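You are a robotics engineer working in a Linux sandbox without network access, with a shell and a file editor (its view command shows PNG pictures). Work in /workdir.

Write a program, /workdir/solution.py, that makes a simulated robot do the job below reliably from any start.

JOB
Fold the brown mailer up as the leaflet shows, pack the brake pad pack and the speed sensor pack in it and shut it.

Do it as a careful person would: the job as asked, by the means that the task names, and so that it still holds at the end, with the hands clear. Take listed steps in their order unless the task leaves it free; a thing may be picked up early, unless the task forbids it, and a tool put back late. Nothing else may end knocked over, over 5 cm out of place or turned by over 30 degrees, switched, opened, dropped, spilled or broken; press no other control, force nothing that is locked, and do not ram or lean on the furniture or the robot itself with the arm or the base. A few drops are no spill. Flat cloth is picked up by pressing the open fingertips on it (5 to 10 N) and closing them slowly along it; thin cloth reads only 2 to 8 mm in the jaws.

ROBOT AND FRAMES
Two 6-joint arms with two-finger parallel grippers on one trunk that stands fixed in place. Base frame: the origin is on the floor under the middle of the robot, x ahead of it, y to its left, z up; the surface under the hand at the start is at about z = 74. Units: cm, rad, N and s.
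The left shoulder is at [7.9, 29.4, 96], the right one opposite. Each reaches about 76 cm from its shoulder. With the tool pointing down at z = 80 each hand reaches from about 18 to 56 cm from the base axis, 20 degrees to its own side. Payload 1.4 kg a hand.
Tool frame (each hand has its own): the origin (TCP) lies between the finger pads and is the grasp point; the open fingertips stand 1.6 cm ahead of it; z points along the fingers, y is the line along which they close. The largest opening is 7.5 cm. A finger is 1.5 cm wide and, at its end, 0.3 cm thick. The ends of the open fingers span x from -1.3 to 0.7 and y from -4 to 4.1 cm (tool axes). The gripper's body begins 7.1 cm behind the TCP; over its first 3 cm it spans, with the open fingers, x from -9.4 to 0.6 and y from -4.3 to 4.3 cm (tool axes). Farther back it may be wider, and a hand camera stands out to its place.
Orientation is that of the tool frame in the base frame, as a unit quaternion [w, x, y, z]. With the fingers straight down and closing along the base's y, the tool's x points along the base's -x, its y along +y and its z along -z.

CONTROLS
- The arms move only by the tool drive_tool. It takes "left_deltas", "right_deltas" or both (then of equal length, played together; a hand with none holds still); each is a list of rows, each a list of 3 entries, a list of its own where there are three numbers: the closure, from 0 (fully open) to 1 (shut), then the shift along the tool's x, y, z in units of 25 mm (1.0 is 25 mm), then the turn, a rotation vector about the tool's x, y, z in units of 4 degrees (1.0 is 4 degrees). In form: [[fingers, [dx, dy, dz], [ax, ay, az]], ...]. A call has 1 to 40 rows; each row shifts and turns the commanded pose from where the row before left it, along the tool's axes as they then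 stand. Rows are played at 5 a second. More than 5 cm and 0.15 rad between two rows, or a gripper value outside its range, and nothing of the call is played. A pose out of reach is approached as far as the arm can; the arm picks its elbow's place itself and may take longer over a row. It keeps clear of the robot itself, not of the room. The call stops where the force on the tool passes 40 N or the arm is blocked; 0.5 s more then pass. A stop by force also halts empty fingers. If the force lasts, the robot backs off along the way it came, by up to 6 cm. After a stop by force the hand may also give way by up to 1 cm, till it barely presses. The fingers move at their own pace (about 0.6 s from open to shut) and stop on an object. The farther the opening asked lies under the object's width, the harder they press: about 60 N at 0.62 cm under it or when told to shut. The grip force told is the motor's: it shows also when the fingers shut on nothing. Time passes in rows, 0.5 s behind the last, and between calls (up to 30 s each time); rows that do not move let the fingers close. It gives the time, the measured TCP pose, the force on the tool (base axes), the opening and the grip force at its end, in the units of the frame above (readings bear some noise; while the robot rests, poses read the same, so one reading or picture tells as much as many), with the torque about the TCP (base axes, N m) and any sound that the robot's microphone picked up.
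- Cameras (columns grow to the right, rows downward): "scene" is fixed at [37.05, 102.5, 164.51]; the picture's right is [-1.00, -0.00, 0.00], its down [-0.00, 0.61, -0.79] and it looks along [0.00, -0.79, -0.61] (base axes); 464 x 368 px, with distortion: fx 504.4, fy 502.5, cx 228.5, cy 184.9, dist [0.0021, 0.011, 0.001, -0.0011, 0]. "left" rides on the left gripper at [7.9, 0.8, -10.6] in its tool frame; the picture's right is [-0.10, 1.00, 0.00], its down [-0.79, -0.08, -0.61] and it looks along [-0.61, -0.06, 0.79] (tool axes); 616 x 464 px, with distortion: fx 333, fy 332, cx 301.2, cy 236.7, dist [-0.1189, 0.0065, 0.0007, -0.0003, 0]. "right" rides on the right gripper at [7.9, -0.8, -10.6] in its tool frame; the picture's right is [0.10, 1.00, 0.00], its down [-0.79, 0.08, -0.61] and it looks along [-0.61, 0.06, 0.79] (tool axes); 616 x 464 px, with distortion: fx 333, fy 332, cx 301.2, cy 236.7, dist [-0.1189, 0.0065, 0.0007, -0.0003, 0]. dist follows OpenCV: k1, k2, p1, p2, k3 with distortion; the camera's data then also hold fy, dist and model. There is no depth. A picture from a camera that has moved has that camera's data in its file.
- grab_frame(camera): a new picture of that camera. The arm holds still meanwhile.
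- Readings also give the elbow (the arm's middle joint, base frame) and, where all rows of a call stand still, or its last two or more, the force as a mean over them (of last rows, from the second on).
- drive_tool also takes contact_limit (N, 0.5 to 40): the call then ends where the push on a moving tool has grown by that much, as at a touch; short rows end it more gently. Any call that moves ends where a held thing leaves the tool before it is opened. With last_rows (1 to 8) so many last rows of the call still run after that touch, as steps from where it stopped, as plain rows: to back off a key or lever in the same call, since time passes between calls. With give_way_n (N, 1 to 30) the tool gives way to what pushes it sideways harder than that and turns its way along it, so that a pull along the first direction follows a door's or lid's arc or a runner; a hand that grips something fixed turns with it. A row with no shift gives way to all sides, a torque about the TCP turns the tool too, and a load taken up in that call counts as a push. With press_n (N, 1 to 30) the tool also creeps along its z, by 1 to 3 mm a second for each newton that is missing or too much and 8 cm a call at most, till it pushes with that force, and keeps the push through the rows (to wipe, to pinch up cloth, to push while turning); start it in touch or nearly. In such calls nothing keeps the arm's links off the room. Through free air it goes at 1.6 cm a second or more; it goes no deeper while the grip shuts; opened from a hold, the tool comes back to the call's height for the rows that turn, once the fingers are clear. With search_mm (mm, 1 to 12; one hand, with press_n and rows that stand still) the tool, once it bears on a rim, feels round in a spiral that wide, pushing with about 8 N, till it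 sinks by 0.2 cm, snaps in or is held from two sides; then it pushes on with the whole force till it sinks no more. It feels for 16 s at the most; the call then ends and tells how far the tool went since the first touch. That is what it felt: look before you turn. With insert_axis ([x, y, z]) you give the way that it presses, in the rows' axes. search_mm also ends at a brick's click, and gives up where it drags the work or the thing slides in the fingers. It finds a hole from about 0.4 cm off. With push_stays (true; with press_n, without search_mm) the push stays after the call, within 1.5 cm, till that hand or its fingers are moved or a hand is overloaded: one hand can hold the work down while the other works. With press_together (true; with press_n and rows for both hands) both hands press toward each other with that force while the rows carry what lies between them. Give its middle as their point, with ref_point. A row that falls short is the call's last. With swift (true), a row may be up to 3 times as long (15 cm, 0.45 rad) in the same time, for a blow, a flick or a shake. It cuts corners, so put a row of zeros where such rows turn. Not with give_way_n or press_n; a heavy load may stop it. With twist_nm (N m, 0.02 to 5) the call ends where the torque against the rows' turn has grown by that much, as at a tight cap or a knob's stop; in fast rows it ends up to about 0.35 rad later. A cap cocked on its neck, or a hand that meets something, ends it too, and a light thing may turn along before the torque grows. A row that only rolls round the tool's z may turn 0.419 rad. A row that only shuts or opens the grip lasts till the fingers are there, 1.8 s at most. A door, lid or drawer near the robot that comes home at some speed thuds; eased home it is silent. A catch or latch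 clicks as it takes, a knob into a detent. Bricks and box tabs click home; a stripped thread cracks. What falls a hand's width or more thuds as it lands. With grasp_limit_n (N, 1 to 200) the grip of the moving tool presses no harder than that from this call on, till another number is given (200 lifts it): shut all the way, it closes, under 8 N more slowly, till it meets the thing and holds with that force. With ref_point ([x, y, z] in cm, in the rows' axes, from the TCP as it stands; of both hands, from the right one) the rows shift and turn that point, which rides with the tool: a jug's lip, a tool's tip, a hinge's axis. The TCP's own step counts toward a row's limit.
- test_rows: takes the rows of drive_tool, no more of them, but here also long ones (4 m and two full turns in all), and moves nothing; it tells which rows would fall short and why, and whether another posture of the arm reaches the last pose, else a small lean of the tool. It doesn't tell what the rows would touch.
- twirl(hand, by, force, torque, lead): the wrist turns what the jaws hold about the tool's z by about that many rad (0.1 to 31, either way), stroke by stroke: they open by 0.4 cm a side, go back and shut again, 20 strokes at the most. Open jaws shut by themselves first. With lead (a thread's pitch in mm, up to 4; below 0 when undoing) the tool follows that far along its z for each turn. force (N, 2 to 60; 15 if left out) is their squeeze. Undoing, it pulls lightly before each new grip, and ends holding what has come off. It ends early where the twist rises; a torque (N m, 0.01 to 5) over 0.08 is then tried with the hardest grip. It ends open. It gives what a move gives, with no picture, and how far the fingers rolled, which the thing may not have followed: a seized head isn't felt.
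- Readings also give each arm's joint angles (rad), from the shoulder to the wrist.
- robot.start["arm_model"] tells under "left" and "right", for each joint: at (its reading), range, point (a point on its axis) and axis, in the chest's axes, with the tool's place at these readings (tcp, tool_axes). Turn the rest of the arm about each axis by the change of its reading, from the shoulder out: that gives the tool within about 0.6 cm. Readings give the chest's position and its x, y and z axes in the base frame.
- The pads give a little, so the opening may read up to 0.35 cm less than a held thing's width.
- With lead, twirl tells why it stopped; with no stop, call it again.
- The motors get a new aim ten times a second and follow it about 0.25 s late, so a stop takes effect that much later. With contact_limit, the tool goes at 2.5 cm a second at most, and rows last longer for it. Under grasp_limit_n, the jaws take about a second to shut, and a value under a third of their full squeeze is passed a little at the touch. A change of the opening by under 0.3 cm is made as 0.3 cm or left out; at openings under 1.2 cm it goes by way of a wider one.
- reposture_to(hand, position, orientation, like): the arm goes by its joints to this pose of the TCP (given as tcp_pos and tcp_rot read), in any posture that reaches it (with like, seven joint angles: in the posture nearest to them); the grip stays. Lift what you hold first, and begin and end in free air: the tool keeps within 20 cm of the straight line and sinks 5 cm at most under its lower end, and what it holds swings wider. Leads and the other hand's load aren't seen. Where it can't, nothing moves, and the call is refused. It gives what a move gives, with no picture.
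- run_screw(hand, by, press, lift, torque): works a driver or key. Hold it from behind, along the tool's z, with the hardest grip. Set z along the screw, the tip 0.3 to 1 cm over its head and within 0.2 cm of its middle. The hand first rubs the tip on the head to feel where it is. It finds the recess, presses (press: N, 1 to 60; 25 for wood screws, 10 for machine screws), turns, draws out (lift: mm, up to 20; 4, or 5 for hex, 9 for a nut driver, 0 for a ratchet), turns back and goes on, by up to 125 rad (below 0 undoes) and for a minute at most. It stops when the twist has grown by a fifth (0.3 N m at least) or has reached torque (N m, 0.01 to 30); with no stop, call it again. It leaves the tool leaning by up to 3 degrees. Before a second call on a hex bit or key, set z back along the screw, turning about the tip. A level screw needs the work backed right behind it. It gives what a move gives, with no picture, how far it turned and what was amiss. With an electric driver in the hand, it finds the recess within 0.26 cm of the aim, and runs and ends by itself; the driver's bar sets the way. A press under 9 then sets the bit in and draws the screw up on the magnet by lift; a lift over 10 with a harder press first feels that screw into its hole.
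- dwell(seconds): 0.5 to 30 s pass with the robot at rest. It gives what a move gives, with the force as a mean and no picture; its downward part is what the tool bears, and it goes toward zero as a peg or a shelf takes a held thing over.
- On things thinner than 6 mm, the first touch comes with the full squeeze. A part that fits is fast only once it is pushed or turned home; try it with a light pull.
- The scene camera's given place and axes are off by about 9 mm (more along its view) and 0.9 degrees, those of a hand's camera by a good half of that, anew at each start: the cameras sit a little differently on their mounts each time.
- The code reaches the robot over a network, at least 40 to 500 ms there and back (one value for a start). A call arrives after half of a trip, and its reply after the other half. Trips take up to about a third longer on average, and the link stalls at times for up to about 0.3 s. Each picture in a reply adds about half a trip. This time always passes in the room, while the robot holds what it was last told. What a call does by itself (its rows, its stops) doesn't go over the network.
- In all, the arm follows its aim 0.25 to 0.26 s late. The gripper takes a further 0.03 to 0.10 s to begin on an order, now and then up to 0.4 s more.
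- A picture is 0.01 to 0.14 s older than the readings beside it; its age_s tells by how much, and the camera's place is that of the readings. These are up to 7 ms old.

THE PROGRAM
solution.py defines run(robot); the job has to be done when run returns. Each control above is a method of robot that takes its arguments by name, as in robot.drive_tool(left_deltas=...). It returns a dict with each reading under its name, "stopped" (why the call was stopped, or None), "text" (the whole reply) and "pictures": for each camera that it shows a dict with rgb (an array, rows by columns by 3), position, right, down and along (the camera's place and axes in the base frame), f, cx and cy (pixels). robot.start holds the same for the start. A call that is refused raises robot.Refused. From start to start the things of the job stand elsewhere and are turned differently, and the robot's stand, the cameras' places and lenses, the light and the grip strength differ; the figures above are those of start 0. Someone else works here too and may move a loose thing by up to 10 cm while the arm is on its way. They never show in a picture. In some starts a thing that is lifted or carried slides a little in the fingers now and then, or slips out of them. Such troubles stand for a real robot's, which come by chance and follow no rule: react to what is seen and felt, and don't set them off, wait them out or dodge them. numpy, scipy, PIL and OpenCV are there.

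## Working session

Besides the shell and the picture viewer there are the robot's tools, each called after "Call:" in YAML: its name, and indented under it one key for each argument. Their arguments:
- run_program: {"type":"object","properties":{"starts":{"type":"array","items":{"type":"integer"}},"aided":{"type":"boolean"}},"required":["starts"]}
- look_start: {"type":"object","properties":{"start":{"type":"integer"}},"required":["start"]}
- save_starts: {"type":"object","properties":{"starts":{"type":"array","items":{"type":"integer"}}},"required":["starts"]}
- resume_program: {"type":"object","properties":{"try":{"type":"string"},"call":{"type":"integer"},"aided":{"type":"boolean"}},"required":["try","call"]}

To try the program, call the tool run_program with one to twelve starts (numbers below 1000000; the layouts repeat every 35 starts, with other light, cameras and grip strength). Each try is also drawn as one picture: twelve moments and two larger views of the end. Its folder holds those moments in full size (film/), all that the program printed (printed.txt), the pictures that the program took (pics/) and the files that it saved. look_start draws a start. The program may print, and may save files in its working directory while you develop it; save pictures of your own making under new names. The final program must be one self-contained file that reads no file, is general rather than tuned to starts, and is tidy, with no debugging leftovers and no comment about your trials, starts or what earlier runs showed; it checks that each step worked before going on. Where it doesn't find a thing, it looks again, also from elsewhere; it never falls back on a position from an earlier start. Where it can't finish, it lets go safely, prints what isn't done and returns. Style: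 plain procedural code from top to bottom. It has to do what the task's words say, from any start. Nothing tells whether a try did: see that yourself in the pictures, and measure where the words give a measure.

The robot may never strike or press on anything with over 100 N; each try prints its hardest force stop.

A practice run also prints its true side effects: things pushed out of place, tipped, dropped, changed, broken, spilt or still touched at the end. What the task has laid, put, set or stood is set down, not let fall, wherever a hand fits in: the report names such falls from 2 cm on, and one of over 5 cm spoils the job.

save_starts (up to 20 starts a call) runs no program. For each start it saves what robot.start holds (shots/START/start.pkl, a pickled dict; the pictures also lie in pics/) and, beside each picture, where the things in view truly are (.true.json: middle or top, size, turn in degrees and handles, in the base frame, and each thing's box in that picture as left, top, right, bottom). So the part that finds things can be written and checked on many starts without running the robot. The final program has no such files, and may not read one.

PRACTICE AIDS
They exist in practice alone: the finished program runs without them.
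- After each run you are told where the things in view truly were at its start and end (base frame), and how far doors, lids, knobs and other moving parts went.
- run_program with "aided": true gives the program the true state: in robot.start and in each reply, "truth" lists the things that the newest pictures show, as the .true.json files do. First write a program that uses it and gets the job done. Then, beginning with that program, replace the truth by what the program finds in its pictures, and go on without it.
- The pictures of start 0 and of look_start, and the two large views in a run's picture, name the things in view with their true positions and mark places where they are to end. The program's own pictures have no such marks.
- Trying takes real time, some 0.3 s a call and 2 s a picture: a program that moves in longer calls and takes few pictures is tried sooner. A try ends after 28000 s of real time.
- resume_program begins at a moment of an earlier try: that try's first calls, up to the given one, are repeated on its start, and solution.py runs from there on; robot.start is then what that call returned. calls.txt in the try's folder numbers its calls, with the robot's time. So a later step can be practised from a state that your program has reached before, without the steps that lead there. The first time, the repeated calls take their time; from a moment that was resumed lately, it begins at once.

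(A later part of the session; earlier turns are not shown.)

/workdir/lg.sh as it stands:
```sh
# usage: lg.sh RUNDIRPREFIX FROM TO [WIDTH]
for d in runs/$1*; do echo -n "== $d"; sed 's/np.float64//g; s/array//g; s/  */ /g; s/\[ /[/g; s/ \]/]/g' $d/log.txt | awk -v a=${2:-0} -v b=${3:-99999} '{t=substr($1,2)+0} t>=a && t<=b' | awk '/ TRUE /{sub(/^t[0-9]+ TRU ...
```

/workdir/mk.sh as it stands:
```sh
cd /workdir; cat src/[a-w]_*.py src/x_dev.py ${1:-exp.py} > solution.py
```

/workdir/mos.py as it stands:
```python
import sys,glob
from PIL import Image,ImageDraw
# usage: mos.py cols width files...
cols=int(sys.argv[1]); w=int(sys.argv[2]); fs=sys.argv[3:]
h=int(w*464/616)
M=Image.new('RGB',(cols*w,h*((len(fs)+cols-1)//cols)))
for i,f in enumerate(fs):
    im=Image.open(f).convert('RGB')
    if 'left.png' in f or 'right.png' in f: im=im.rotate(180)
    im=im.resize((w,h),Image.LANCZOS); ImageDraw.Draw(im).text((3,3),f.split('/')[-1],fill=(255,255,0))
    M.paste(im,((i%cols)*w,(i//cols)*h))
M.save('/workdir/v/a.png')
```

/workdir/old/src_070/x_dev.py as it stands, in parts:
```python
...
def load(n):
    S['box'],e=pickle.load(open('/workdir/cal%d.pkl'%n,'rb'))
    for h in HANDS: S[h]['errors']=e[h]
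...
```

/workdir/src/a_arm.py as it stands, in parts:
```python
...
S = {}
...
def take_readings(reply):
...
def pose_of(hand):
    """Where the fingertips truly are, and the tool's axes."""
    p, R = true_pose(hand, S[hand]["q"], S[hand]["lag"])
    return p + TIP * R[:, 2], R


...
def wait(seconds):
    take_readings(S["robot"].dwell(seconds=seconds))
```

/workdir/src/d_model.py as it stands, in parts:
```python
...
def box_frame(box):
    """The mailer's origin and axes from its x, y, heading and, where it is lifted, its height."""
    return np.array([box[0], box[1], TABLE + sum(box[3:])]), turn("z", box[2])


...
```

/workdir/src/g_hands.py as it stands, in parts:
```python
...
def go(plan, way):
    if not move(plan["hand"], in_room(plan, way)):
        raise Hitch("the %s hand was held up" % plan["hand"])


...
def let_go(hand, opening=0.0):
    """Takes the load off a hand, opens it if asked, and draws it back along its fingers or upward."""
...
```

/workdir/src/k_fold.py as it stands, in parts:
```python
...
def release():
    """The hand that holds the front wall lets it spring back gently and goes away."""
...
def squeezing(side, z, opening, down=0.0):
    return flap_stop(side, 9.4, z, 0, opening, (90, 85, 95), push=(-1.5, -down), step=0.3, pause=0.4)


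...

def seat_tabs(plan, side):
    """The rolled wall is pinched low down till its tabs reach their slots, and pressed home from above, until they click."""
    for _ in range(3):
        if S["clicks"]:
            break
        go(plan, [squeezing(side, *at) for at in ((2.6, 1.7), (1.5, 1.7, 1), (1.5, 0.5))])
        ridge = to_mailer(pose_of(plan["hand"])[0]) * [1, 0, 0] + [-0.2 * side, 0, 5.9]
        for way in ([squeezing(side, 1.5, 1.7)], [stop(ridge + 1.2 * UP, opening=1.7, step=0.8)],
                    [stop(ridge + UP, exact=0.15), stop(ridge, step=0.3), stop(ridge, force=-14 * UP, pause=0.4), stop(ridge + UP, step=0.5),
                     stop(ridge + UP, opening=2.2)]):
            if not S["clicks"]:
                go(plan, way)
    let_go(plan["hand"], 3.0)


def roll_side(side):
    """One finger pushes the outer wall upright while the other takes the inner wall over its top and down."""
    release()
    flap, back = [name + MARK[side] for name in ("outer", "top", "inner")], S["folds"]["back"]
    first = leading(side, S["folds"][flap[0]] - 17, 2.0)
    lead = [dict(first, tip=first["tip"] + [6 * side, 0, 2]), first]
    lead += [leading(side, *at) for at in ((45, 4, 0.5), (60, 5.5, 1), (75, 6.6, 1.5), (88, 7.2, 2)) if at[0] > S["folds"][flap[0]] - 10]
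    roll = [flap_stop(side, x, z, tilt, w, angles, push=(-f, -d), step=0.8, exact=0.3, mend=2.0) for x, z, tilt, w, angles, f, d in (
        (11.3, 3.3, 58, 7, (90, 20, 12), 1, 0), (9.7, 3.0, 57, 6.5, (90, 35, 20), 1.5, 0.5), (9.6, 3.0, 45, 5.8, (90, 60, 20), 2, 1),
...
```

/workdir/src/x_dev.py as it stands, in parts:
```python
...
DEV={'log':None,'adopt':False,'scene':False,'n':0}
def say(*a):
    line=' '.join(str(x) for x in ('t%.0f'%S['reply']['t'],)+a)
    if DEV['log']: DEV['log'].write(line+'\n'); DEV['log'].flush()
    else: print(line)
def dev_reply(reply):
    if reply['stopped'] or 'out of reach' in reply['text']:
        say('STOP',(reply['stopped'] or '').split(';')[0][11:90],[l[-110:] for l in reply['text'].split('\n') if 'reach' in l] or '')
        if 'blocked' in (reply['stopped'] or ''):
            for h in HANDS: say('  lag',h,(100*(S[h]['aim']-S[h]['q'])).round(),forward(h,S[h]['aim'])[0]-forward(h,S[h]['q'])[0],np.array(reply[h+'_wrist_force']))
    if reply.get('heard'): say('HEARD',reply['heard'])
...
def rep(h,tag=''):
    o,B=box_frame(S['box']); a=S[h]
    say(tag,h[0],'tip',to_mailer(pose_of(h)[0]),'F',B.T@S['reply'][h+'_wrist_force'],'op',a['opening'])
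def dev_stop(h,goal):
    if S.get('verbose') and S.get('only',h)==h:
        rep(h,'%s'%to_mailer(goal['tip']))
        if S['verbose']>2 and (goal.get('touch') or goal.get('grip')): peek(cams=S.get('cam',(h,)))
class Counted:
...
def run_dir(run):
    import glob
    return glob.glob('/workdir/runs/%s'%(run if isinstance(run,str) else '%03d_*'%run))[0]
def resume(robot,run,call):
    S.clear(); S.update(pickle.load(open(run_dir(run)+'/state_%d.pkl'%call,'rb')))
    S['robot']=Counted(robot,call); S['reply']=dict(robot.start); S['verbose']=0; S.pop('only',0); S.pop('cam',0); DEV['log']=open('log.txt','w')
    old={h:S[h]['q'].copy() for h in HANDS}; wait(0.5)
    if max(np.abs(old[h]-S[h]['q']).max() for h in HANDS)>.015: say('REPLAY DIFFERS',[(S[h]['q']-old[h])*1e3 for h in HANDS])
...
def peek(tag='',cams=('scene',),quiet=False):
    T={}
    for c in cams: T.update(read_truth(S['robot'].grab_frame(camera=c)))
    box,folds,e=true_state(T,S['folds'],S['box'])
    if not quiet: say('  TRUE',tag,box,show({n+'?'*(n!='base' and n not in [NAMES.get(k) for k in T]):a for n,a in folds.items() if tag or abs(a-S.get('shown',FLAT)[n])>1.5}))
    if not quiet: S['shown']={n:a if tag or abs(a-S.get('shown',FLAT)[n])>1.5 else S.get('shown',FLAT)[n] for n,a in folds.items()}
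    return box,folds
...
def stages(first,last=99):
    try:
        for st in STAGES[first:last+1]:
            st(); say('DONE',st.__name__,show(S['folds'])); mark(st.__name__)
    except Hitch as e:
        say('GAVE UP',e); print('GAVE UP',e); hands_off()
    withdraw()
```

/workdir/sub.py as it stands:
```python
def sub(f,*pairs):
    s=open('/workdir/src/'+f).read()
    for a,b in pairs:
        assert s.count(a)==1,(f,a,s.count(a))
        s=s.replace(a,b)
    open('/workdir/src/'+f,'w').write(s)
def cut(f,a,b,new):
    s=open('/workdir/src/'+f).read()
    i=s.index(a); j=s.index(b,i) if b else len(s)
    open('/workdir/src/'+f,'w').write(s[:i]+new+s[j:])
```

View /workdir/runs/080_start0/film.png

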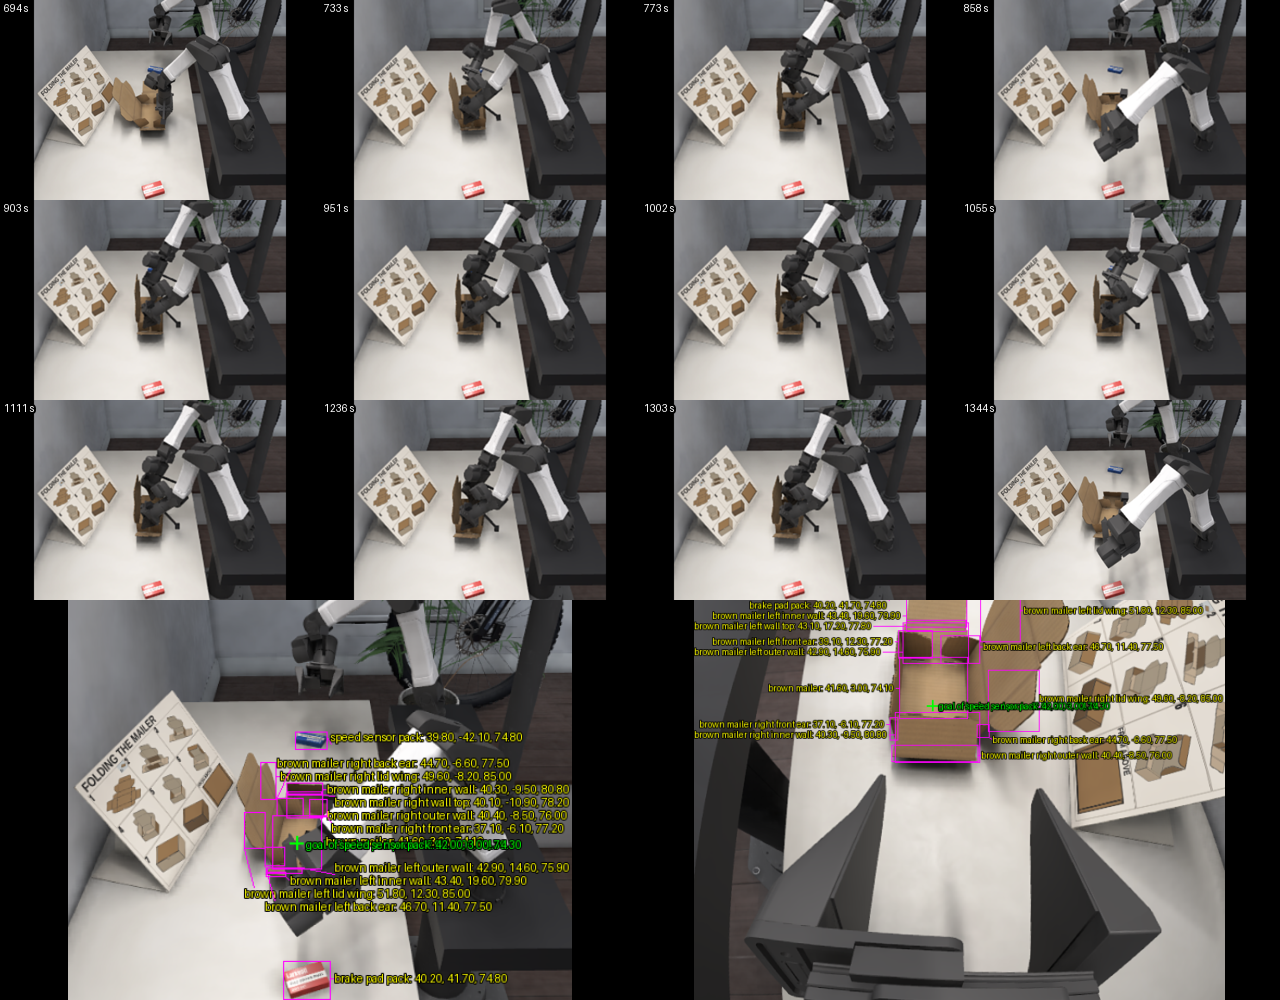

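```bash
cd /workdir; cat > /tmp/e.py <<'EOF'
exec(open('sub.py').read())
sub('x_dev.py',("if S['verbose']>2 and (goal","if (S['verbose']>2 or S.get('cam')) and (goal"))
EOF
python3 /tmp/e.py
cat > exp.py <<'EOF'
def run(robot):
    resume(robot,74,346)
    release(); S.update(verbose=1,cam=('scene',))
    try: roll_side(1)
    except Hitch as e: say(e)
EOF
sh mk.sh; python3 -c "import solution"
```

```text
(no output)
```

Call:
resume_program:
  try: "074_start0"
  call: 346
  aided: true

```text
start 0: the program ran to its end; ended at 787 s after 75 calls; force stops 0; side effects: none; picture: runs/081_start0/film.png
truly, at the start (base frame, cm): brown mailer middle [40.3, 8.5, 74.1], turned 168.0 degrees; brake pad pack middle [36.1, 30.3, 74.8], turned 172.0 degrees; brown mailer inside top [40.3, 8.1, 74.3], turned 168.0 degrees; speed sensor pack middle [41.0, -34.0, 74.8], turned -33.0 degrees; brown mailer lid middle [36.9, -8.1, 74.1], turned to -0.0 degrees (shut 90.0, open 0.0); brown mailer right lid wing middle [26.8, -6.1, 74.1], turned to 0.0 degrees (shut 90.0, open 0.0); brown mailer tuck flap middle [35.3, -16.0, 74.1], turned to -0.0 degrees (shut 90.0, open 0.0); brown mailer back wall middle [38.6, 0.1, 74.1], turned to -0.0 degrees (shut 90.0, open 0.0); brown mailer right front ear middle [30.8, 19.0, 74.1], turned to -0.0 degrees (shut 90.0, open 0.0); brown mailer right back ear middle [27.4, 2.5, 74.1], turned to 0.0 degrees (shut 90.0, open 0.0); brown mailer front wall middle [42.1, 16.8, 74.1], turned to 0.0 degrees (shut 90.0, open 0.0); brown mailer left lid wing middle [47.0, -10.3, 74.1], turned to 0.0 degrees (shut 90.0, open 0.0); brown mailer right outer wall middle [28.3, 10.9, 74.1], turned to -0.0 degrees (shut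 90.0, open 0.0); brown mailer right wall top middle [25.2, 11.6, 74.1], turned to -0.0 degrees (shut 90.0, open 0.0); brown mailer right inner wall middle [22.1, 12.2, 74.1], turned to 0.0 degrees (shut 90.0, open 0.0); brown mailer left back ear middle [49.9, -2.1, 74.1], turned to 0.0 degrees (shut 90.0, open 0.0)
truly, at the end (base frame, cm): brown mailer middle [40.6, 0.1, 74.1], turned -93.0 degrees; brake pad pack middle [40.2, 41.7, 74.8], turned -161.0 degrees; brown mailer inside top [41.0, 0.1, 74.3], turned -93.0 degrees; brown mailer left front ear middle [37.8, 9.1, 77.0], turned to 92.6 degrees (shut 90.0, open 0.0); brown mailer left outer wall middle [41.2, 11.7, 76.0], turned to 38.8 degrees (shut 90.0, open 0.0); brown mailer left wall top middle [41.3, 14.2, 78.0], turned to 3.5 degrees (shut 90.0, open 0.0); brown mailer left back ear middle [44.2, 8.8, 77.0], turned to 91.9 degrees (shut 90.0, open 0.0); brown mailer right wall top middle [40.2, -8.9, 80.0], turned to 80.7 degrees (shut 90.0, open 0.0); brown mailer front wall middle [34.9, 0.3, 77.0], turned to 87.9 degrees (shut 90.0, open 0.0); brown mailer left inner wall middle [41.4, 16.5, 80.2], turned to 1.1 degrees (shut 90.0, open 0.0); brown mailer right lid wing middle [46.1, -10.5, 85.5], turned to -1.1 degrees (shut 90.0, open 0.0); brown mailer left lid wing middle [47.0, 10.1, 85.5], turned to 1.0 degrees (shut 90.0, open 0.0); brown mailer right front ear middle [36.9, -8.8, 77.0], turned to 89.5 degrees (shut 90.0, open 0.0); brown mailer right inner wall middle [40.2, -8.6, 77.2], turned to 98.5 degrees (shut 90.0, open 0.0); brown mailer right outer wall middle [40.2, -9.3, 77.1], turned to 89.6 degrees (shut 90.0, open 0.0); brown mailer back wall middle [46.3, -0.2, 77.1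], turned to 88.8 degrees (shut 90.0, open 0.0)
truly, parts that move: brown mailer lid turns from 90 (shut) to 0 (open) degrees: -0 at the start, -0.2 to -0 on the way, -0.2 at the end; brown mailer right lid wing turns from 90 (shut) to 0 (open) degrees: 0 at the start, -1.1 to 0.3 on the way, -1.1 at the end; brown mailer tuck flap turns from 90 (shut) to 0 (open) degrees: -0 at the start, -0 to 0.2 on the way, 0.2 at the end; brown mailer back wall turns from 90 (shut) to 0 (open) degrees: -0 at the start, -0 to 88.8 on the way, 88.8 at the end; brown mailer right front ear turns from 90 (shut) to 0 (open) degrees: -0 at the start, -0 to 92.1 on the way, 89.5 at the end; brown mailer right back ear turns from 90 (shut) to 0 (open) degrees: 0 at the start, 0 to 90.2 on the way, 89.5 at the end; brown mailer front wall turns from 90 (shut) to 0 (open) degrees: 0 at the start, 0 to 90 on the way, 87.9 at the end; brown mailer left lid wing turns from 90 (shut) to 0 (open) degrees: 0 at the start, 0 to 1 on the way, 1 at the end
```

```bash
cd /workdir; sh lg.sh 081 0 9999 200; cat runs/081*/printed.txt | tail
```

```text
== runs/081_start0
t707 plan right 0.83 [0. -1. 0.] tilt25 az90 | [0. 0. 0.] tilt90 az-35
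t713 obs353 lr 0.87 [41. -0.6 270.7] err[0.1 0.2 0.] 
t718 [-8.9 5. 3.2] l tip [-9.1 4.9 3.1] F [-0.3 0.4 -4.3] op 2.94 => [40.9 -0.8 270.7] front=86 back=58 fe+=92 be+=88 outer+?=42 inner+?=2 fe-=92 be-=91 outer-=39 top-=4
t720 [-8.9 5. 3.2] l tip [-8.9 4.8 3.1] F [0.1 1.2 -0.6] op 0.19 => [41. -1. 271.3] 
t722 [-8.9 3.9 2.8] l tip [-9.1 3.2 2.4] F [1.7 2.6 8.9] op 0.22 => [40.4 -0.7 270.3] back=78
t728 obs365 r 0.82 [41. -0.3 270.1] err[0.6 0.4 -0.3] top+=1/6 
t734 [11.7 -1. 6.7] r tip [11.5 -1.1 6.9] F [3.1 2.6 3.9] op 7.04 => [40.4 -0.7 270.] outer+=87 top+=8 inner+=4
t735 [-8.9 3.6 2.5] l tip [-9. 2.7 2.] F [-0.9 -4.2 18.5] op 0.22 => [40.4 -0.7 269.8] back?=88 lid?=-2 be+=89
t736 [9.4 -1. 6.3] r tip [9.6 -1.2 6.3] F [3.8 0.7 5.9] op 7.04 => [40.5 -0.7 269.7] outer+=90 top+=21 inner+=13
t740 [7.9 -1. 5.7] r tip [7.9 -0.8 5.9] F [6.3 -2.8 6.6] op 6.45 => [40.5 -0.6 269.4] top+=45
t745 [7.5 -1. 5.1] r tip [7.4 -1.2 5.1] F [-0.7 1.9 6.9] op 5.77 => [40.5 -0.5 268.6] top+=69 inner+=11 be-=94
t749 [7.4 -1. 4.4] r tip [7.3 -1.1 4.3] F [1.1 -4.3 -2.7] op 4.93 => [40.4 -0.3 267.8] top+=91
t755 [7.5 -1. 3.4] r tip [7.4 -1. 3.1] F [0.9 -0.3 5.1] op 4.34 => [40.4 -0.2 267.3] fe+=90 top+=99 inner+=33
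t760 [7.9 -1. 2.4] r tip [7.5 -0.6 2.4] F [-6.3 4.7 -1.7] op 3.29 => [40.4 -0.1 267.3] inner+=49 be-=95
t762 [8.2 -1. 2.4] r tip [7.8 -0.8 2.6] F [6.5 -5.6 -1.8] op 2.39 => [40.3 0. 266.4] inner+=59
t764 [8.5 -1. 2.7] r tip [8.1 -0.7 2.7] F [-5.5 6.3 -4.2] op 1.98 => [40.4 0. 266.8] top+=89 inner+=74
t766 [8.7 -1. 3.] r tip [8.2 -0.5 3.] F [-6. 8. -6.4] op 1.49 => [40.5 0. 267.1] top+=74 inner+=96
t768 [8.9 -1. 3.] r tip [8.3 -0.7 2.9] F [-5.3 6.7 -4.1] op 1.12 => [40.5 0. 267.2] top+=69 inner+=107
t770 [8.6 -1. 2.6] r tip [8.2 -0.4 3.] F [-1.3 5.3 1.1] op 1.71 => [40.5 0. 267.2] top+=78 inner+=89
t772 [8.6 -1. 1.5] r tip [8.1 -0.3 2.5] F [1.9 -1.6 10.5] op 1.74 => [40.5 0. 267.2] 
t774 [9.2 -1. 1.5] r tip [8.6 -0.1 2.5] F [-2.8 0.5 10.4] op 0.87 => [40.6 0.1 267.5] top+=76 inner+=104
t777 [8.6 -1. 1.5] r tip [8.1 -0.2 1.9] F [1.1 1.6 4.9] op 1.71 => [40.6 0.1 267.5] lid?=-2 top+=80 inner+=99
t779 HEARD click, click
t779 [8.4 -1. 7.1] r tip [8.5 -0.6 7.] F [0.7 0.3 -5.6] op 1.71
t780 [8.5 -0.6 7.] r tip [8.8 -0.8 6.9] F [1.9 -2.6 -1.4] op 1.71
t783 [8.5 -3.3 12.8] r tip [8.7 -2.9 12.8] F [1.1 1.1 -5.2] op 3.01
t784 [-9.4 3.3 2.] l tip [-9.3 3.6 2.3] F [-2. -0.9 1.7] op 0.19
t787 [-9.1 -1.8 5.9] l tip [-8.6 -1.8 6.2] F [4.1 6. -4.5] op 3.5
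```

```bash
cd /workdir; cat > exp.py <<'EOF'
def run(robot):
    resume(robot,80,386)
    peek('x',('scene','left','right'))
    rep('left');rep('right')
EOF
sh mk.sh
```

```text
(no output)
```

Call:
resume_program:
  try: "080_start0"
  call: 386
  aided: true

```text
start 0: the program ran to its end; ended at 765 s after 4 calls; force stops 0; side effects: mailer left back ear is still touched; mailer right side is still touched; mailer right inner is still touched; picture: runs/082_start0/film.png
truly, at the start (base frame, cm): brown mailer middle [40.3, 8.5, 74.1], turned 168.0 degrees; brake pad pack middle [36.1, 30.3, 74.8], turned 172.0 degrees; brown mailer inside top [40.3, 8.1, 74.3], turned 168.0 degrees; speed sensor pack middle [41.0, -34.0, 74.8], turned -33.0 degrees; brown mailer lid middle [36.9, -8.1, 74.1], turned to -0.0 degrees (shut 90.0, open 0.0); brown mailer right lid wing middle [26.8, -6.1, 74.1], turned to 0.0 degrees (shut 90.0, open 0.0); brown mailer tuck flap middle [35.3, -16.0, 74.1], turned to -0.0 degrees (shut 90.0, open 0.0); brown mailer back wall middle [38.6, 0.1, 74.1], turned to -0.0 degrees (shut 90.0, open 0.0); brown mailer right front ear middle [30.8, 19.0, 74.1], turned to -0.0 degrees (shut 90.0, open 0.0); brown mailer right back ear middle [27.4, 2.5, 74.1], turned to 0.0 degrees (shut 90.0, open 0.0); brown mailer front wall middle [42.1, 16.8, 74.1], turned to 0.0 degrees (shut 90.0, open 0.0); brown mailer left lid wing middle [47.0, -10.3, 74.1], turned to 0.0 degrees (shut 90.0, open 0.0); brown mailer right outer wall middle [28.3, 10.9, 74.1], turned to -0.0 degrees (shut 90.0, open 0.0); brown mailer right wall top middle [25.2, 11.6, 74.1], turned to -0.0 degrees (shut 90.0, open 0.0); brown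 mailer right inner wall middle [22.1, 12.2, 74.1], turned to 0.0 degrees (shut 90.0, open 0.0); brown mailer left back ear middle [49.9, -2.1, 74.1], turned to 0.0 degrees (shut 90.0, open 0.0)
truly, at the end (base frame, cm): brown mailer middle [40.9, -0.5, 74.1], turned -90.0 degrees; brake pad pack middle [40.2, 41.7, 74.8], turned -161.0 degrees; brown mailer left back ear middle [44.2, 8.3, 77.0], turned to 95.3 degrees (shut 90.0, open 0.0); brown mailer right inner wall middle [40.8, -9.1, 77.3], turned to 107.8 degrees (shut 90.0, open 0.0); brown mailer right wall top middle [40.8, -9.5, 80.1], turned to 69.6 degrees (shut 90.0, open 0.0); brown mailer right outer wall middle [40.8, -9.8, 77.1], turned to 89.8 degrees (shut 90.0, open 0.0); brown mailer right front ear middle [37.5, -9.5, 77.1], turned to 89.5 degrees (shut 90.0, open 0.0); brown mailer left outer wall middle [40.9, 11.1, 76.0], turned to 38.8 degrees (shut 90.0, open 0.0); brown mailer left front ear middle [37.6, 8.4, 77.1], turned to 92.2 degrees (shut 90.0, open 0.0); brown mailer left wall top middle [41.0, 13.6, 78.0], turned to 3.5 degrees (shut 90.0, open 0.0); brown mailer left inner wall middle [41.0, 16.0, 80.2], turned to 1.1 degrees (shut 90.0, open 0.0); brown mailer left lid wing middle [46.8, 9.8, 85.5], turned to 1.0 degrees (shut 90.0, open 0.0); brown mailer back wall middle [46.6, -0.5, 77.1], turned to 88.7 degrees (shut 90.0, open 0.0); brown mailer right lid wing middle [46.7, -10.8, 85.5], turned to 0.3 degrees (shut 90.0, open 0.0); brown mailer front wall middle [35.0, -0.5, 77.0], turned to 85.9 degrees (shut 90.0, open 0.0); brown mailer lid middle [46.8, -0.5, 85.4], turned to -0.2 degrees (shut 90.0, open 0.0)
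truly, parts that move: brown mailer lid turns from 90 (shut) to 0 (open) degrees: -0 at the start, -0.2 to -0 on the way, -0.2 at the end; brown mailer right lid wing turns from 90 (shut) to 0 (open) degrees: 0 at the start, 0 to 0.3 on the way, 0.3 at the end; brown mailer tuck flap turns from 90 (shut) to 0 (open) degrees: -0 at the start, -0 to 0.2 on the way, 0.2 at the end; brown mailer back wall turns from 90 (shut) to 0 (open) degrees: -0 at the start, -0 to 89.1 on the way, 88.7 at the end; brown mailer right front ear turns from 90 (shut) to 0 (open) degrees: -0 at the start, -0 to 92.1 on the way, 89.5 at the end; brown mailer right back ear turns from 90 (shut) to 0 (open) degrees: 0 at the start, 0 to 90.1 on the way, 89.5 at the end; brown mailer front wall turns from 90 (shut) to 0 (open) degrees: 0 at the start, 0 to 90 on the way, 85.9 at the end; brown mailer left lid wing turns from 90 (shut) to 0 (open) degrees: 0 at the start, 0 to 1 on the way, 1 at the end
```

```bash
cd /workdir; sh lg.sh 082 0 9999 300; ls runs/082*/pics; python3 mos.py 3 520 runs/082*/pics/*.png
```

```text
== runs/082_start0 => x [40.9 -0.5 269.7] front=86 back=89 fe+=90 be+=90 outer+=90 top+=70 inner+=108 fe-=92 be-=95 outer-=39 top-=4
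t764 l tip [-9.2 3.3 2.1] F [-0.8 -0.5 12.8] op 0.22
t764 r tip [8.5 -0.8 3.2] F [-2.2 5.6 -0.2] op 1.08
444_scene.json
444_scene.png
445_left.json
445_left.png
446_right.json
446_right.png
```

View /workdir/v/a.png

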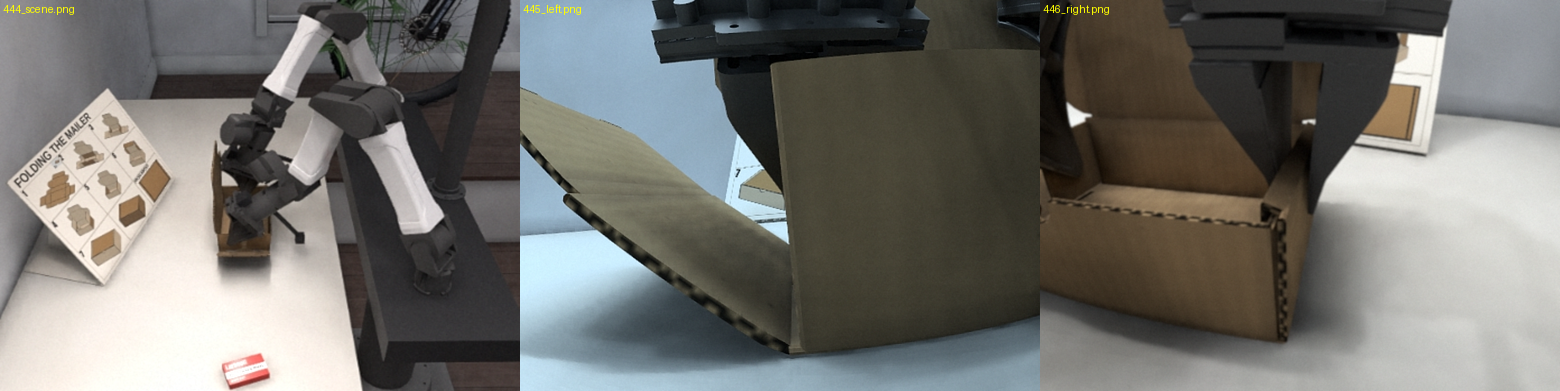

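```bash
cd /workdir; cat > exp.py <<'EOF'
def run(robot):
    S.clear(); S.update(pickle.load(open(run_dir(80)+'/state_386.pkl','rb')))
    S['robot']=Counted(robot,390); S['reply']=dict(robot.start); DEV['log']=open('log.txt','w'); wait(0.5)
    peek('x',('scene','right'))
    rep('left');rep('right')
EOF
sh mk.sh
```

```text
(no output)
```

Call:
resume_program:
  try: "080_start0"
  call: 390
  aided: true

```text
start 0: the program ran to its end; ended at 773 s after 3 calls; force stops 0; side effects: mailer left back ear is still touched; mailer right side is still touched; picture: runs/083_start0/film.png
truly, at the start (base frame, cm): brown mailer middle [40.3, 8.5, 74.1], turned 168.0 degrees; brake pad pack middle [36.1, 30.3, 74.8], turned 172.0 degrees; brown mailer inside top [40.3, 8.1, 74.3], turned 168.0 degrees; speed sensor pack middle [41.0, -34.0, 74.8], turned -33.0 degrees; brown mailer lid middle [36.9, -8.1, 74.1], turned to -0.0 degrees (shut 90.0, open 0.0); brown mailer right lid wing middle [26.8, -6.1, 74.1], turned to 0.0 degrees (shut 90.0, open 0.0); brown mailer tuck flap middle [35.3, -16.0, 74.1], turned to -0.0 degrees (shut 90.0, open 0.0); brown mailer back wall middle [38.6, 0.1, 74.1], turned to -0.0 degrees (shut 90.0, open 0.0); brown mailer right front ear middle [30.8, 19.0, 74.1], turned to -0.0 degrees (shut 90.0, open 0.0); brown mailer right back ear middle [27.4, 2.5, 74.1], turned to 0.0 degrees (shut 90.0, open 0.0); brown mailer front wall middle [42.1, 16.8, 74.1], turned to 0.0 degrees (shut 90.0, open 0.0); brown mailer left lid wing middle [47.0, -10.3, 74.1], turned to 0.0 degrees (shut 90.0, open 0.0); brown mailer right outer wall middle [28.3, 10.9, 74.1], turned to -0.0 degrees (shut 90.0, open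 0.0); brown mailer right wall top middle [25.2, 11.6, 74.1], turned to -0.0 degrees (shut 90.0, open 0.0); brown mailer right inner wall middle [22.1, 12.2, 74.1], turned to 0.0 degrees (shut 90.0, open 0.0); brown mailer left back ear middle [49.9, -2.1, 74.1], turned to 0.0 degrees (shut 90.0, open 0.0)
truly, at the end (base frame, cm): brown mailer middle [40.9, -0.4, 74.1], turned -90.0 degrees; brake pad pack middle [40.2, 41.7, 74.8], turned -161.0 degrees; brown mailer right inner wall middle [40.8, -9.0, 77.3], turned to 107.9 degrees (shut 90.0, open 0.0); brown mailer left back ear middle [44.2, 8.3, 77.0], turned to 95.5 degrees (shut 90.0, open 0.0); brown mailer right outer wall middle [40.8, -9.7, 77.1], turned to 89.8 degrees (shut 90.0, open 0.0); brown mailer right front ear middle [37.5, -9.4, 77.1], turned to 89.5 degrees (shut 90.0, open 0.0); brown mailer right wall top middle [40.8, -9.4, 80.1], turned to 69.7 degrees (shut 90.0, open 0.0); brown mailer left outer wall middle [41.0, 11.2, 76.0], turned to 38.8 degrees (shut 90.0, open 0.0); brown mailer left front ear middle [37.6, 8.5, 77.1], turned to 92.2 degrees (shut 90.0, open 0.0); brown mailer left wall top middle [41.0, 13.7, 78.0], turned to 3.5 degrees (shut 90.0, open 0.0); brown mailer left inner wall middle [41.0, 16.1, 80.2], turned to 1.1 degrees (shut 90.0, open 0.0); brown mailer left lid wing middle [46.9, 9.9, 85.5], turned to 1.0 degrees (shut 90.0, open 0.0); brown mailer back wall middle [46.6, -0.4, 77.1], turned to 88.8 degrees (shut 90.0, open 0.0); brown mailer front wall middle [35.0, -0.3, 77.0], turned to 85.9 degrees (shut 90.0, open 0.0); brown mailer right lid wing middle [46.7, -10.7, 85.5], turned to 0.0 degrees (shut 90.0, open 0.0); brown mailer lid middle [46.8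, -0.4, 85.4], turned to -0.2 degrees (shut 90.0, open 0.0)
truly, parts that move: brown mailer lid turns from 90 (shut) to 0 (open) degrees: -0 at the start, -0.2 to -0 on the way, -0.2 at the end; brown mailer right lid wing turns from 90 (shut) to 0 (open) degrees: 0 at the start, 0 to 0.3 on the way, 0 at the end; brown mailer tuck flap turns from 90 (shut) to 0 (open) degrees: -0 at the start, -0 to -0 on the way, -0 at the end; brown mailer back wall turns from 90 (shut) to 0 (open) degrees: -0 at the start, -0 to 88.8 on the way, 88.8 at the end; brown mailer right front ear turns from 90 (shut) to 0 (open) degrees: -0 at the start, -0 to 90.5 on the way, 89.5 at the end; brown mailer right back ear turns from 90 (shut) to 0 (open) degrees: 0 at the start, 0 to 0 on the way, 0 at the end; brown mailer front wall turns from 90 (shut) to 0 (open) degrees: 0 at the start, 0 to 85.9 on the way, 85.9 at the end; brown mailer left lid wing turns from 90 (shut) to 0 (open) degrees: 0 at the start, 0 to 1 on the way, 1 at the end
```

```bash
cd /workdir; sh lg.sh 083 0 9999 300; python3 mos.py 2 616 runs/083*/pics/*.png
```

```text
== runs/083_start0 => x [40.9 -0.4 269.5] front=86 back=89 fe+=90 be+?=87 outer+=90 top+=70 inner+=108 fe-=92 be-=96 outer-=39 top-=4
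t772 l tip [-9.3 3.4 2.1] F [-1. -0.5 13.] op 0.22
t772 r tip [8.1 -1.1 1.4] F [4.1 -1.4 2.4] op 1.67
```

View /workdir/v/a.png

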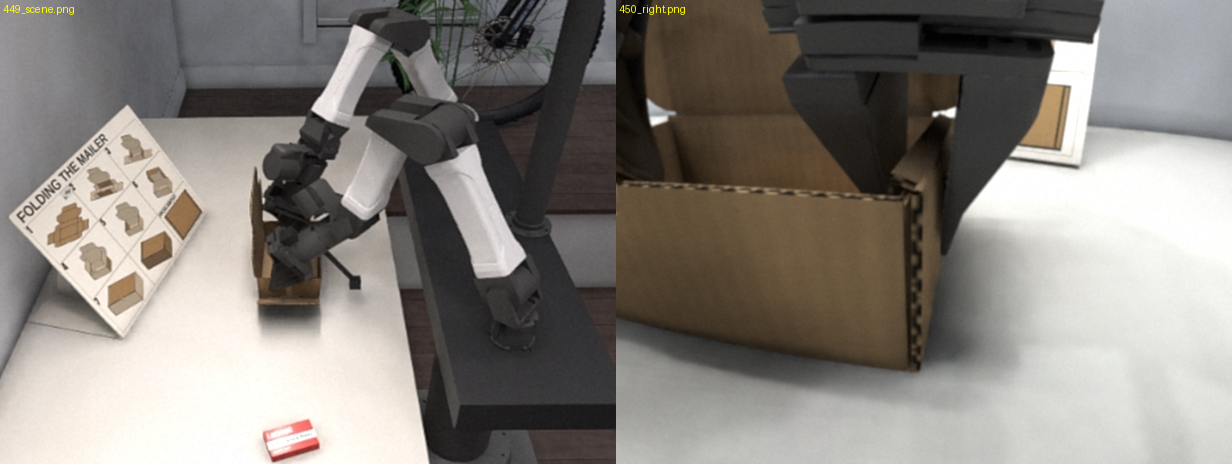

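```bash
cd /workdir; cat > exp.py <<'EOF'
def run(robot):
    S.clear(); S.update(pickle.load(open(run_dir(80)+'/state_386.pkl','rb')))
    S['robot']=Counted(robot,390); S['reply']=dict(robot.start); DEV['log']=open('log.txt','w'); wait(0.5)
    h='right'; S[h]['asked']=1.7
    # the commanded pose is not known here: reset it by a stop
    S['box'],S['folds']=peek('x',('scene','right'))
    import re
    rep(h)
    for k in range(6):
        r=S['robot'].drive_tool(right_deltas=[[1-1.7/7.5,(pose_of(h)[1].T@[0,0,1.0]/2.5).tolist(),[0,0,0]]]); take_readings(r); dev_reply(r); rep(h); peek()
EOF
sh mk.sh; grep -n "" runs/080*/calls.txt | sed -n '1,3p'; ls runs/080*/
```

```text
1:1 3.0 s drive_tool
2:2 5.9 s drive_tool
3:3 6.9 s drive_tool
calls.txt
film
film.png
log.txt
obs_0353.pkl
obs_0362.pkl
obs_0434.pkl
obs_0437.pkl
obs_0446.pkl
obs_0517.pkl
obs_0520.pkl
obs_0529.pkl
obs_0601.pkl
obs_0604.pkl
obs_0613.pkl
obs_0699.pkl
pics
printed.txt
solution.py
state_386.pkl
state_434.pkl
state_471.pkl
state_517.pkl
state_552.pkl
state_601.pkl
state_649.pkl
state_699.pkl
```

Call:
resume_program:
  try: "080_start0"
  call: 390
  aided: true

```text
start 0: the program ran to its end; ended at 779 s after 15 calls; force stops 0; side effects: mailer left back ear is still touched; picture: runs/084_start0/film.png
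truly, at the start (base frame, cm): brown mailer middle [40.3, 8.5, 74.1], turned 168.0 degrees; brake pad pack middle [36.1, 30.3, 74.8], turned 172.0 degrees; brown mailer inside top [40.3, 8.1, 74.3], turned 168.0 degrees; speed sensor pack middle [41.0, -34.0, 74.8], turned -33.0 degrees; brown mailer lid middle [36.9, -8.1, 74.1], turned to -0.0 degrees (shut 90.0, open 0.0); brown mailer right lid wing middle [26.8, -6.1, 74.1], turned to 0.0 degrees (shut 90.0, open 0.0); brown mailer tuck flap middle [35.3, -16.0, 74.1], turned to -0.0 degrees (shut 90.0, open 0.0); brown mailer back wall middle [38.6, 0.1, 74.1], turned to -0.0 degrees (shut 90.0, open 0.0); brown mailer right front ear middle [30.8, 19.0, 74.1], turned to -0.0 degrees (shut 90.0, open 0.0); brown mailer right back ear middle [27.4, 2.5, 74.1], turned to 0.0 degrees (shut 90.0, open 0.0); brown mailer front wall middle [42.1, 16.8, 74.1], turned to 0.0 degrees (shut 90.0, open 0.0); brown mailer left lid wing middle [47.0, -10.3, 74.1], turned to 0.0 degrees (shut 90.0, open 0.0); brown mailer right outer wall middle [28.3, 10.9, 74.1], turned to -0.0 degrees (shut 90.0, open 0.0); brown mailer right wall top middle [25.2, 11.6, 74.1], turned to -0.0 degrees (shut 90.0, open 0.0); brown mailer right inner wall middle [22.1, 12.2, 74.1], turned to 0.0 degrees (shut 90.0, open 0.0); brown mailer left back ear middle [49.9, -2.1, 74.1], turned to 0.0 degrees (shut 90.0, open 0.0)
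truly, at the end (base frame, cm): brown mailer middle [40.9, -0.4, 74.2], turned -90.0 degrees; brake pad pack middle [40.2, 41.7, 74.8], turned -161.0 degrees; brown mailer left back ear middle [44.2, 8.3, 77.0], turned to 95.5 degrees (shut 90.0, open 0.0); brown mailer right wall top middle [40.8, -9.4, 80.1], turned to 69.7 degrees (shut 90.0, open 0.0); brown mailer right front ear middle [37.5, -9.4, 77.1], turned to 89.5 degrees (shut 90.0, open 0.0); brown mailer right inner wall middle [40.8, -9.0, 77.3], turned to 107.7 degrees (shut 90.0, open 0.0); brown mailer left outer wall middle [41.0, 11.2, 76.0], turned to 38.7 degrees (shut 90.0, open 0.0); brown mailer right outer wall middle [40.8, -9.7, 77.1], turned to 89.7 degrees (shut 90.0, open 0.0); brown mailer left front ear middle [37.6, 8.5, 77.1], turned to 92.2 degrees (shut 90.0, open 0.0); brown mailer left wall top middle [41.0, 13.7, 78.0], turned to 3.5 degrees (shut 90.0, open 0.0); brown mailer left inner wall middle [41.0, 16.1, 80.2], turned to 1.1 degrees (shut 90.0, open 0.0); brown mailer left lid wing middle [46.9, 9.9, 85.5], turned to 1.0 degrees (shut 90.0, open 0.0); brown mailer back wall middle [46.6, -0.4, 77.1], turned to 88.8 degrees (shut 90.0, open 0.0); brown mailer right lid wing middle [46.7, -10.8, 85.5], turned to 0.0 degrees (shut 90.0, open 0.0); brown mailer front wall middle [35.0, -0.3, 77.0], turned to 85.9 degrees (shut 90.0, open 0.0); brown mailer lid middle [46.8, -0.4, 85.4], turned to -0.2 degrees (shut 90.0, open 0.0)
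truly, parts that move: brown mailer lid turns from 90 (shut) to 0 (open) degrees: -0 at the start, -0.2 to -0 on the way, -0.2 at the end; brown mailer right lid wing turns from 90 (shut) to 0 (open) degrees: 0 at the start, 0 to 0.3 on the way, 0 at the end; brown mailer tuck flap turns from 90 (shut) to 0 (open) degrees: -0 at the start, -0 to -0 on the way, -0 at the end; brown mailer back wall turns from 90 (shut) to 0 (open) degrees: -0 at the start, -0 to 89 on the way, 88.8 at the end; brown mailer right front ear turns from 90 (shut) to 0 (open) degrees: -0 at the start, -0 to 90.5 on the way, 89.5 at the end; brown mailer right back ear turns from 90 (shut) to 0 (open) degrees: 0 at the start, 0 to 0 on the way, 0 at the end; brown mailer front wall turns from 90 (shut) to 0 (open) degrees: 0 at the start, 0 to 85.9 on the way, 85.9 at the end; brown mailer left lid wing turns from 90 (shut) to 0 (open) degrees: 0 at the start, 0 to 1 on the way, 1 at the end
```

```bash
cd /workdir; sh lg.sh 084 0 9999 300
```

```text
== runs/084_start0 => x [40.9 -0.4 269.5] front=86 back=89 fe+=90 be+?=87 outer+=90 top+=70 inner+=108 fe-=92 be-=96 outer-=39 top-=4
t772 r tip [8.4 -0.2 1.4] F [4.1 -1.2 2.4] op 1.67
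t773 r tip [8.4 -0.9 1.3] F [2.8 -2.2 -0.1] op 1.67 => [40.9 -0.4 269.5] 
t774 r tip [8.9 -1.6 1.1] F [1. -2.3 -3.8] op 1.67 => [40.9 -0.4 269.5] 
t776 r tip [8.9 -1.8 1.5] F [0.1 0.2 -6.4] op 1.67 => [40.9 -0.4 269.5] 
t776 r tip [8.9 -2. 2.8] F [1.1 -0.4 -5.4] op 1.67 => [40.9 -0.4 269.5] 
t778 r tip [9. -2. 3.7] F [1. 0.7 -6.] op 1.67 => [40.9 -0.4 269.5] 
t779 r tip [8.9 -1.9 4.8] F [0.5 -1.4 -5.8] op 1.67 => [40.9 -0.4 269.5] 
```

```bash
cd /workdir; cat > exp.py <<'EOF'
def run(robot):
    resume(robot,80,386)
    h='right'; side=1
    plan=dict(hand=h,axes=box_frame(S['box'])[1].T@pose_of(h)[1],shift=np.array([0,-1,0.]))
    S.update(verbose=1,cam=('scene',)); S['clicks']=0
    for k in range(2):
        for at in ((3.0,0.5,0),(3.0,0.5,9),(3.0,0.85,9),(3.0,1.7,7),(3.0,1.7,-2)):
            go(plan,[squeezing(side,*at)])
        if S['clicks']: break
EOF
sh mk.sh
```

```text
(no output)
```

Call:
resume_program:
  try: "080_start0"
  call: 386
  aided: true

```text
start 0: the program ran to its end; ended at 774 s after 11 calls; force stops 0; side effects: mailer left back ear is still touched; mailer right side is still touched; picture: runs/085_start0/film.png
truly, at the start (base frame, cm): brown mailer middle [40.3, 8.5, 74.1], turned 168.0 degrees; brake pad pack middle [36.1, 30.3, 74.8], turned 172.0 degrees; brown mailer inside top [40.3, 8.1, 74.3], turned 168.0 degrees; speed sensor pack middle [41.0, -34.0, 74.8], turned -33.0 degrees; brown mailer lid middle [36.9, -8.1, 74.1], turned to -0.0 degrees (shut 90.0, open 0.0); brown mailer right lid wing middle [26.8, -6.1, 74.1], turned to 0.0 degrees (shut 90.0, open 0.0); brown mailer tuck flap middle [35.3, -16.0, 74.1], turned to -0.0 degrees (shut 90.0, open 0.0); brown mailer back wall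 middle [38.6, 0.1, 74.1], turned to -0.0 degrees (shut 90.0, open 0.0); brown mailer right front ear middle [30.8, 19.0, 74.1], turned to -0.0 degrees (shut 90.0, open 0.0); brown mailer right back ear middle [27.4, 2.5, 74.1], turned to 0.0 degrees (shut 90.0, open 0.0); brown mailer front wall middle [42.1, 16.8, 74.1], turned to 0.0 degrees (shut 90.0, open 0.0); brown mailer left lid wing middle [47.0, -10.3, 74.1], turned to 0.0 degrees (shut 90.0, open 0.0); brown mailer right outer wall middle [28.3, 10.9, 74.1], turned to -0.0 degrees (shut 90.0, open 0.0); brown mailer right wall top middle [25.2, 11.6, 74.1], turned to -0.0 degrees (shut 90.0, open 0.0); brown mailer right inner wall middle [22.1, 12.2, 74.1], turned to 0.0 degrees (shut 90.0, open 0.0); brown mailer left back ear middle [49.9, -2.1, 74.1], turned to 0.0 degrees (shut 90.0, open 0.0)
truly, at the end (base frame, cm): brown mailer middle [40.9, -0.5, 74.3], turned -90.0 degrees; brake pad pack middle [40.2, 41.7, 74.8], turned -161.0 degrees; brown mailer left back ear middle [44.2, 8.3, 77.0], turned to 95.0 degrees (shut 90.0, open 0.0); brown mailer right inner wall middle [41.0, -9.1, 77.4], turned to 98.6 degrees (shut 90.0, open 0.0); brown mailer right outer wall middle [41.0, -9.9, 77.3], turned to 89.6 degrees (shut 90.0, open 0.0); brown mailer right wall top middle [41.1, -9.5, 80.2], turned to 80.6 degrees (shut 90.0, open 0.0); brown mailer right front ear middle [37.8, -9.5, 77.3], turned to 89.5 degrees (shut 90.0, open 0.0); brown mailer left outer wall middle [41.0, 11.1, 76.2], turned to 38.8 degrees (shut 90.0, open 0.0); brown mailer left front ear middle [37.8, 8.4, 77.3], turned to 92.1 degrees (shut 90.0, open 0.0); brown mailer left wall top middle [41.1, 13.6, 78.2],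 turned to 3.5 degrees (shut 90.0, open 0.0); brown mailer left inner wall middle [41.1, 15.9, 80.4], turned to 1.1 degrees (shut 90.0, open 0.0); brown mailer left lid wing middle [46.8, 9.8, 85.5], turned to 1.0 degrees (shut 90.0, open 0.0); brown mailer back wall middle [46.6, -0.5, 77.1], turned to 90.5 degrees (shut 90.0, open 0.0); brown mailer right lid wing middle [46.8, -10.8, 85.5], turned to 0.3 degrees (shut 90.0, open 0.0); brown mailer front wall middle [35.3, -0.5, 77.4], turned to 88.0 degrees (shut 90.0, open 0.0); brown mailer lid middle [46.9, -0.5, 85.4], turned to -0.1 degrees (shut 90.0, open 0.0)
truly, parts that move: brown mailer lid turns from 90 (shut) to 0 (open) degrees: -0 at the start, -0.2 to -0 on the way, -0.1 at the end; brown mailer right lid wing turns from 90 (shut) to 0 (open) degrees: 0 at the start, 0 to 0.3 on the way, 0.3 at the end; brown mailer tuck flap turns from 90 (shut) to 0 (open) degrees: -0 at the start, -0 to -0 on the way, -0 at the end; brown mailer back wall turns from 90 (shut) to 0 (open) degrees: -0 at the start, -0 to 90.5 on the way, 90.5 at the end; brown mailer right front ear turns from 90 (shut) to 0 (open) degrees: -0 at the start, -0 to 89.5 on the way, 89.5 at the end; brown mailer right back ear turns from 90 (shut) to 0 (open) degrees: 0 at the start, 0 to 0 on the way, 0 at the end; brown mailer front wall turns from 90 (shut) to 0 (open) degrees: 0 at the start, 0 to 88 on the way, 88 at the end; brown mailer left lid wing turns from 90 (shut) to 0 (open) degrees: 0 at the start, 0 to 1 on the way, 1 at the end
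```

```bash
cd /workdir; sh lg.sh 085 0 9999 300
```

```text
== runs/085_start0
t766 [9.2 -1. 3.] r tip [8.7 -0.9 3.1] F [-6.7 9.1 -1.9] op 0.9 => [40.9 -0.5 269.7] front=86 back=89 fe+=90 be+?=87 outer+=90 top+=75 inner+=106 fe-=92 be-=95 outer-=39 top-=4
t768 [9.2 -1. 3.] r tip [8.7 -1. 3.] F [-5.3 7.4 5.7] op 0.9 => [40.9 -0.5 269.7] 
t769 [9. -1. 3.] r tip [8.5 -0.9 3.] F [0.6 -2. 5.] op 0.9 => [40.9 -0.5 269.7] 
t771 [8.6 -1. 3.] r tip [8.8 -2.7 1.3] F [5.6 -6.5 2.4] op 1.71 => [40.9 -0.5 269.7] top+=80 inner+=99
t774 HEARD click, click
t774 [8.6 -1. 3.] r tip [8.3 -0.8 3.2] F [0.6 -0.9 -6.] op 1.71 => [40.9 -0.5 269.9] base=2 front=88 back=90
```

```bash
cd /workdir; cat > /tmp/e.py <<'EOF'
exec(open('sub.py').read())
cut('k_fold.py','def seat_tabs','def roll_side','''def seat_tabs(plan, side):
    """The rolled wall is pinched till its tabs stand over their slots; as the pinch eases, the fingers stroke it down."""
    for height, down in ((3.0, 8), (2.6, 8), (3.2, 11), (2.2, 6)):
        if not S["clicks"]:
            go(plan, [squeezing(side, height, *at) for at in ((0.5, 0), (0.5, down), (1.7, down - 2), (1.7, -2))])
    let_go(plan["hand"], 3.0)


''')
EOF
python3 /tmp/e.py
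cat > exp.py <<'EOF'
def run(robot):
    resume(robot,74,346)
    stages(3)
EOF
sh mk.sh; python3 -c "import solution"
```

```text
(no output)
```

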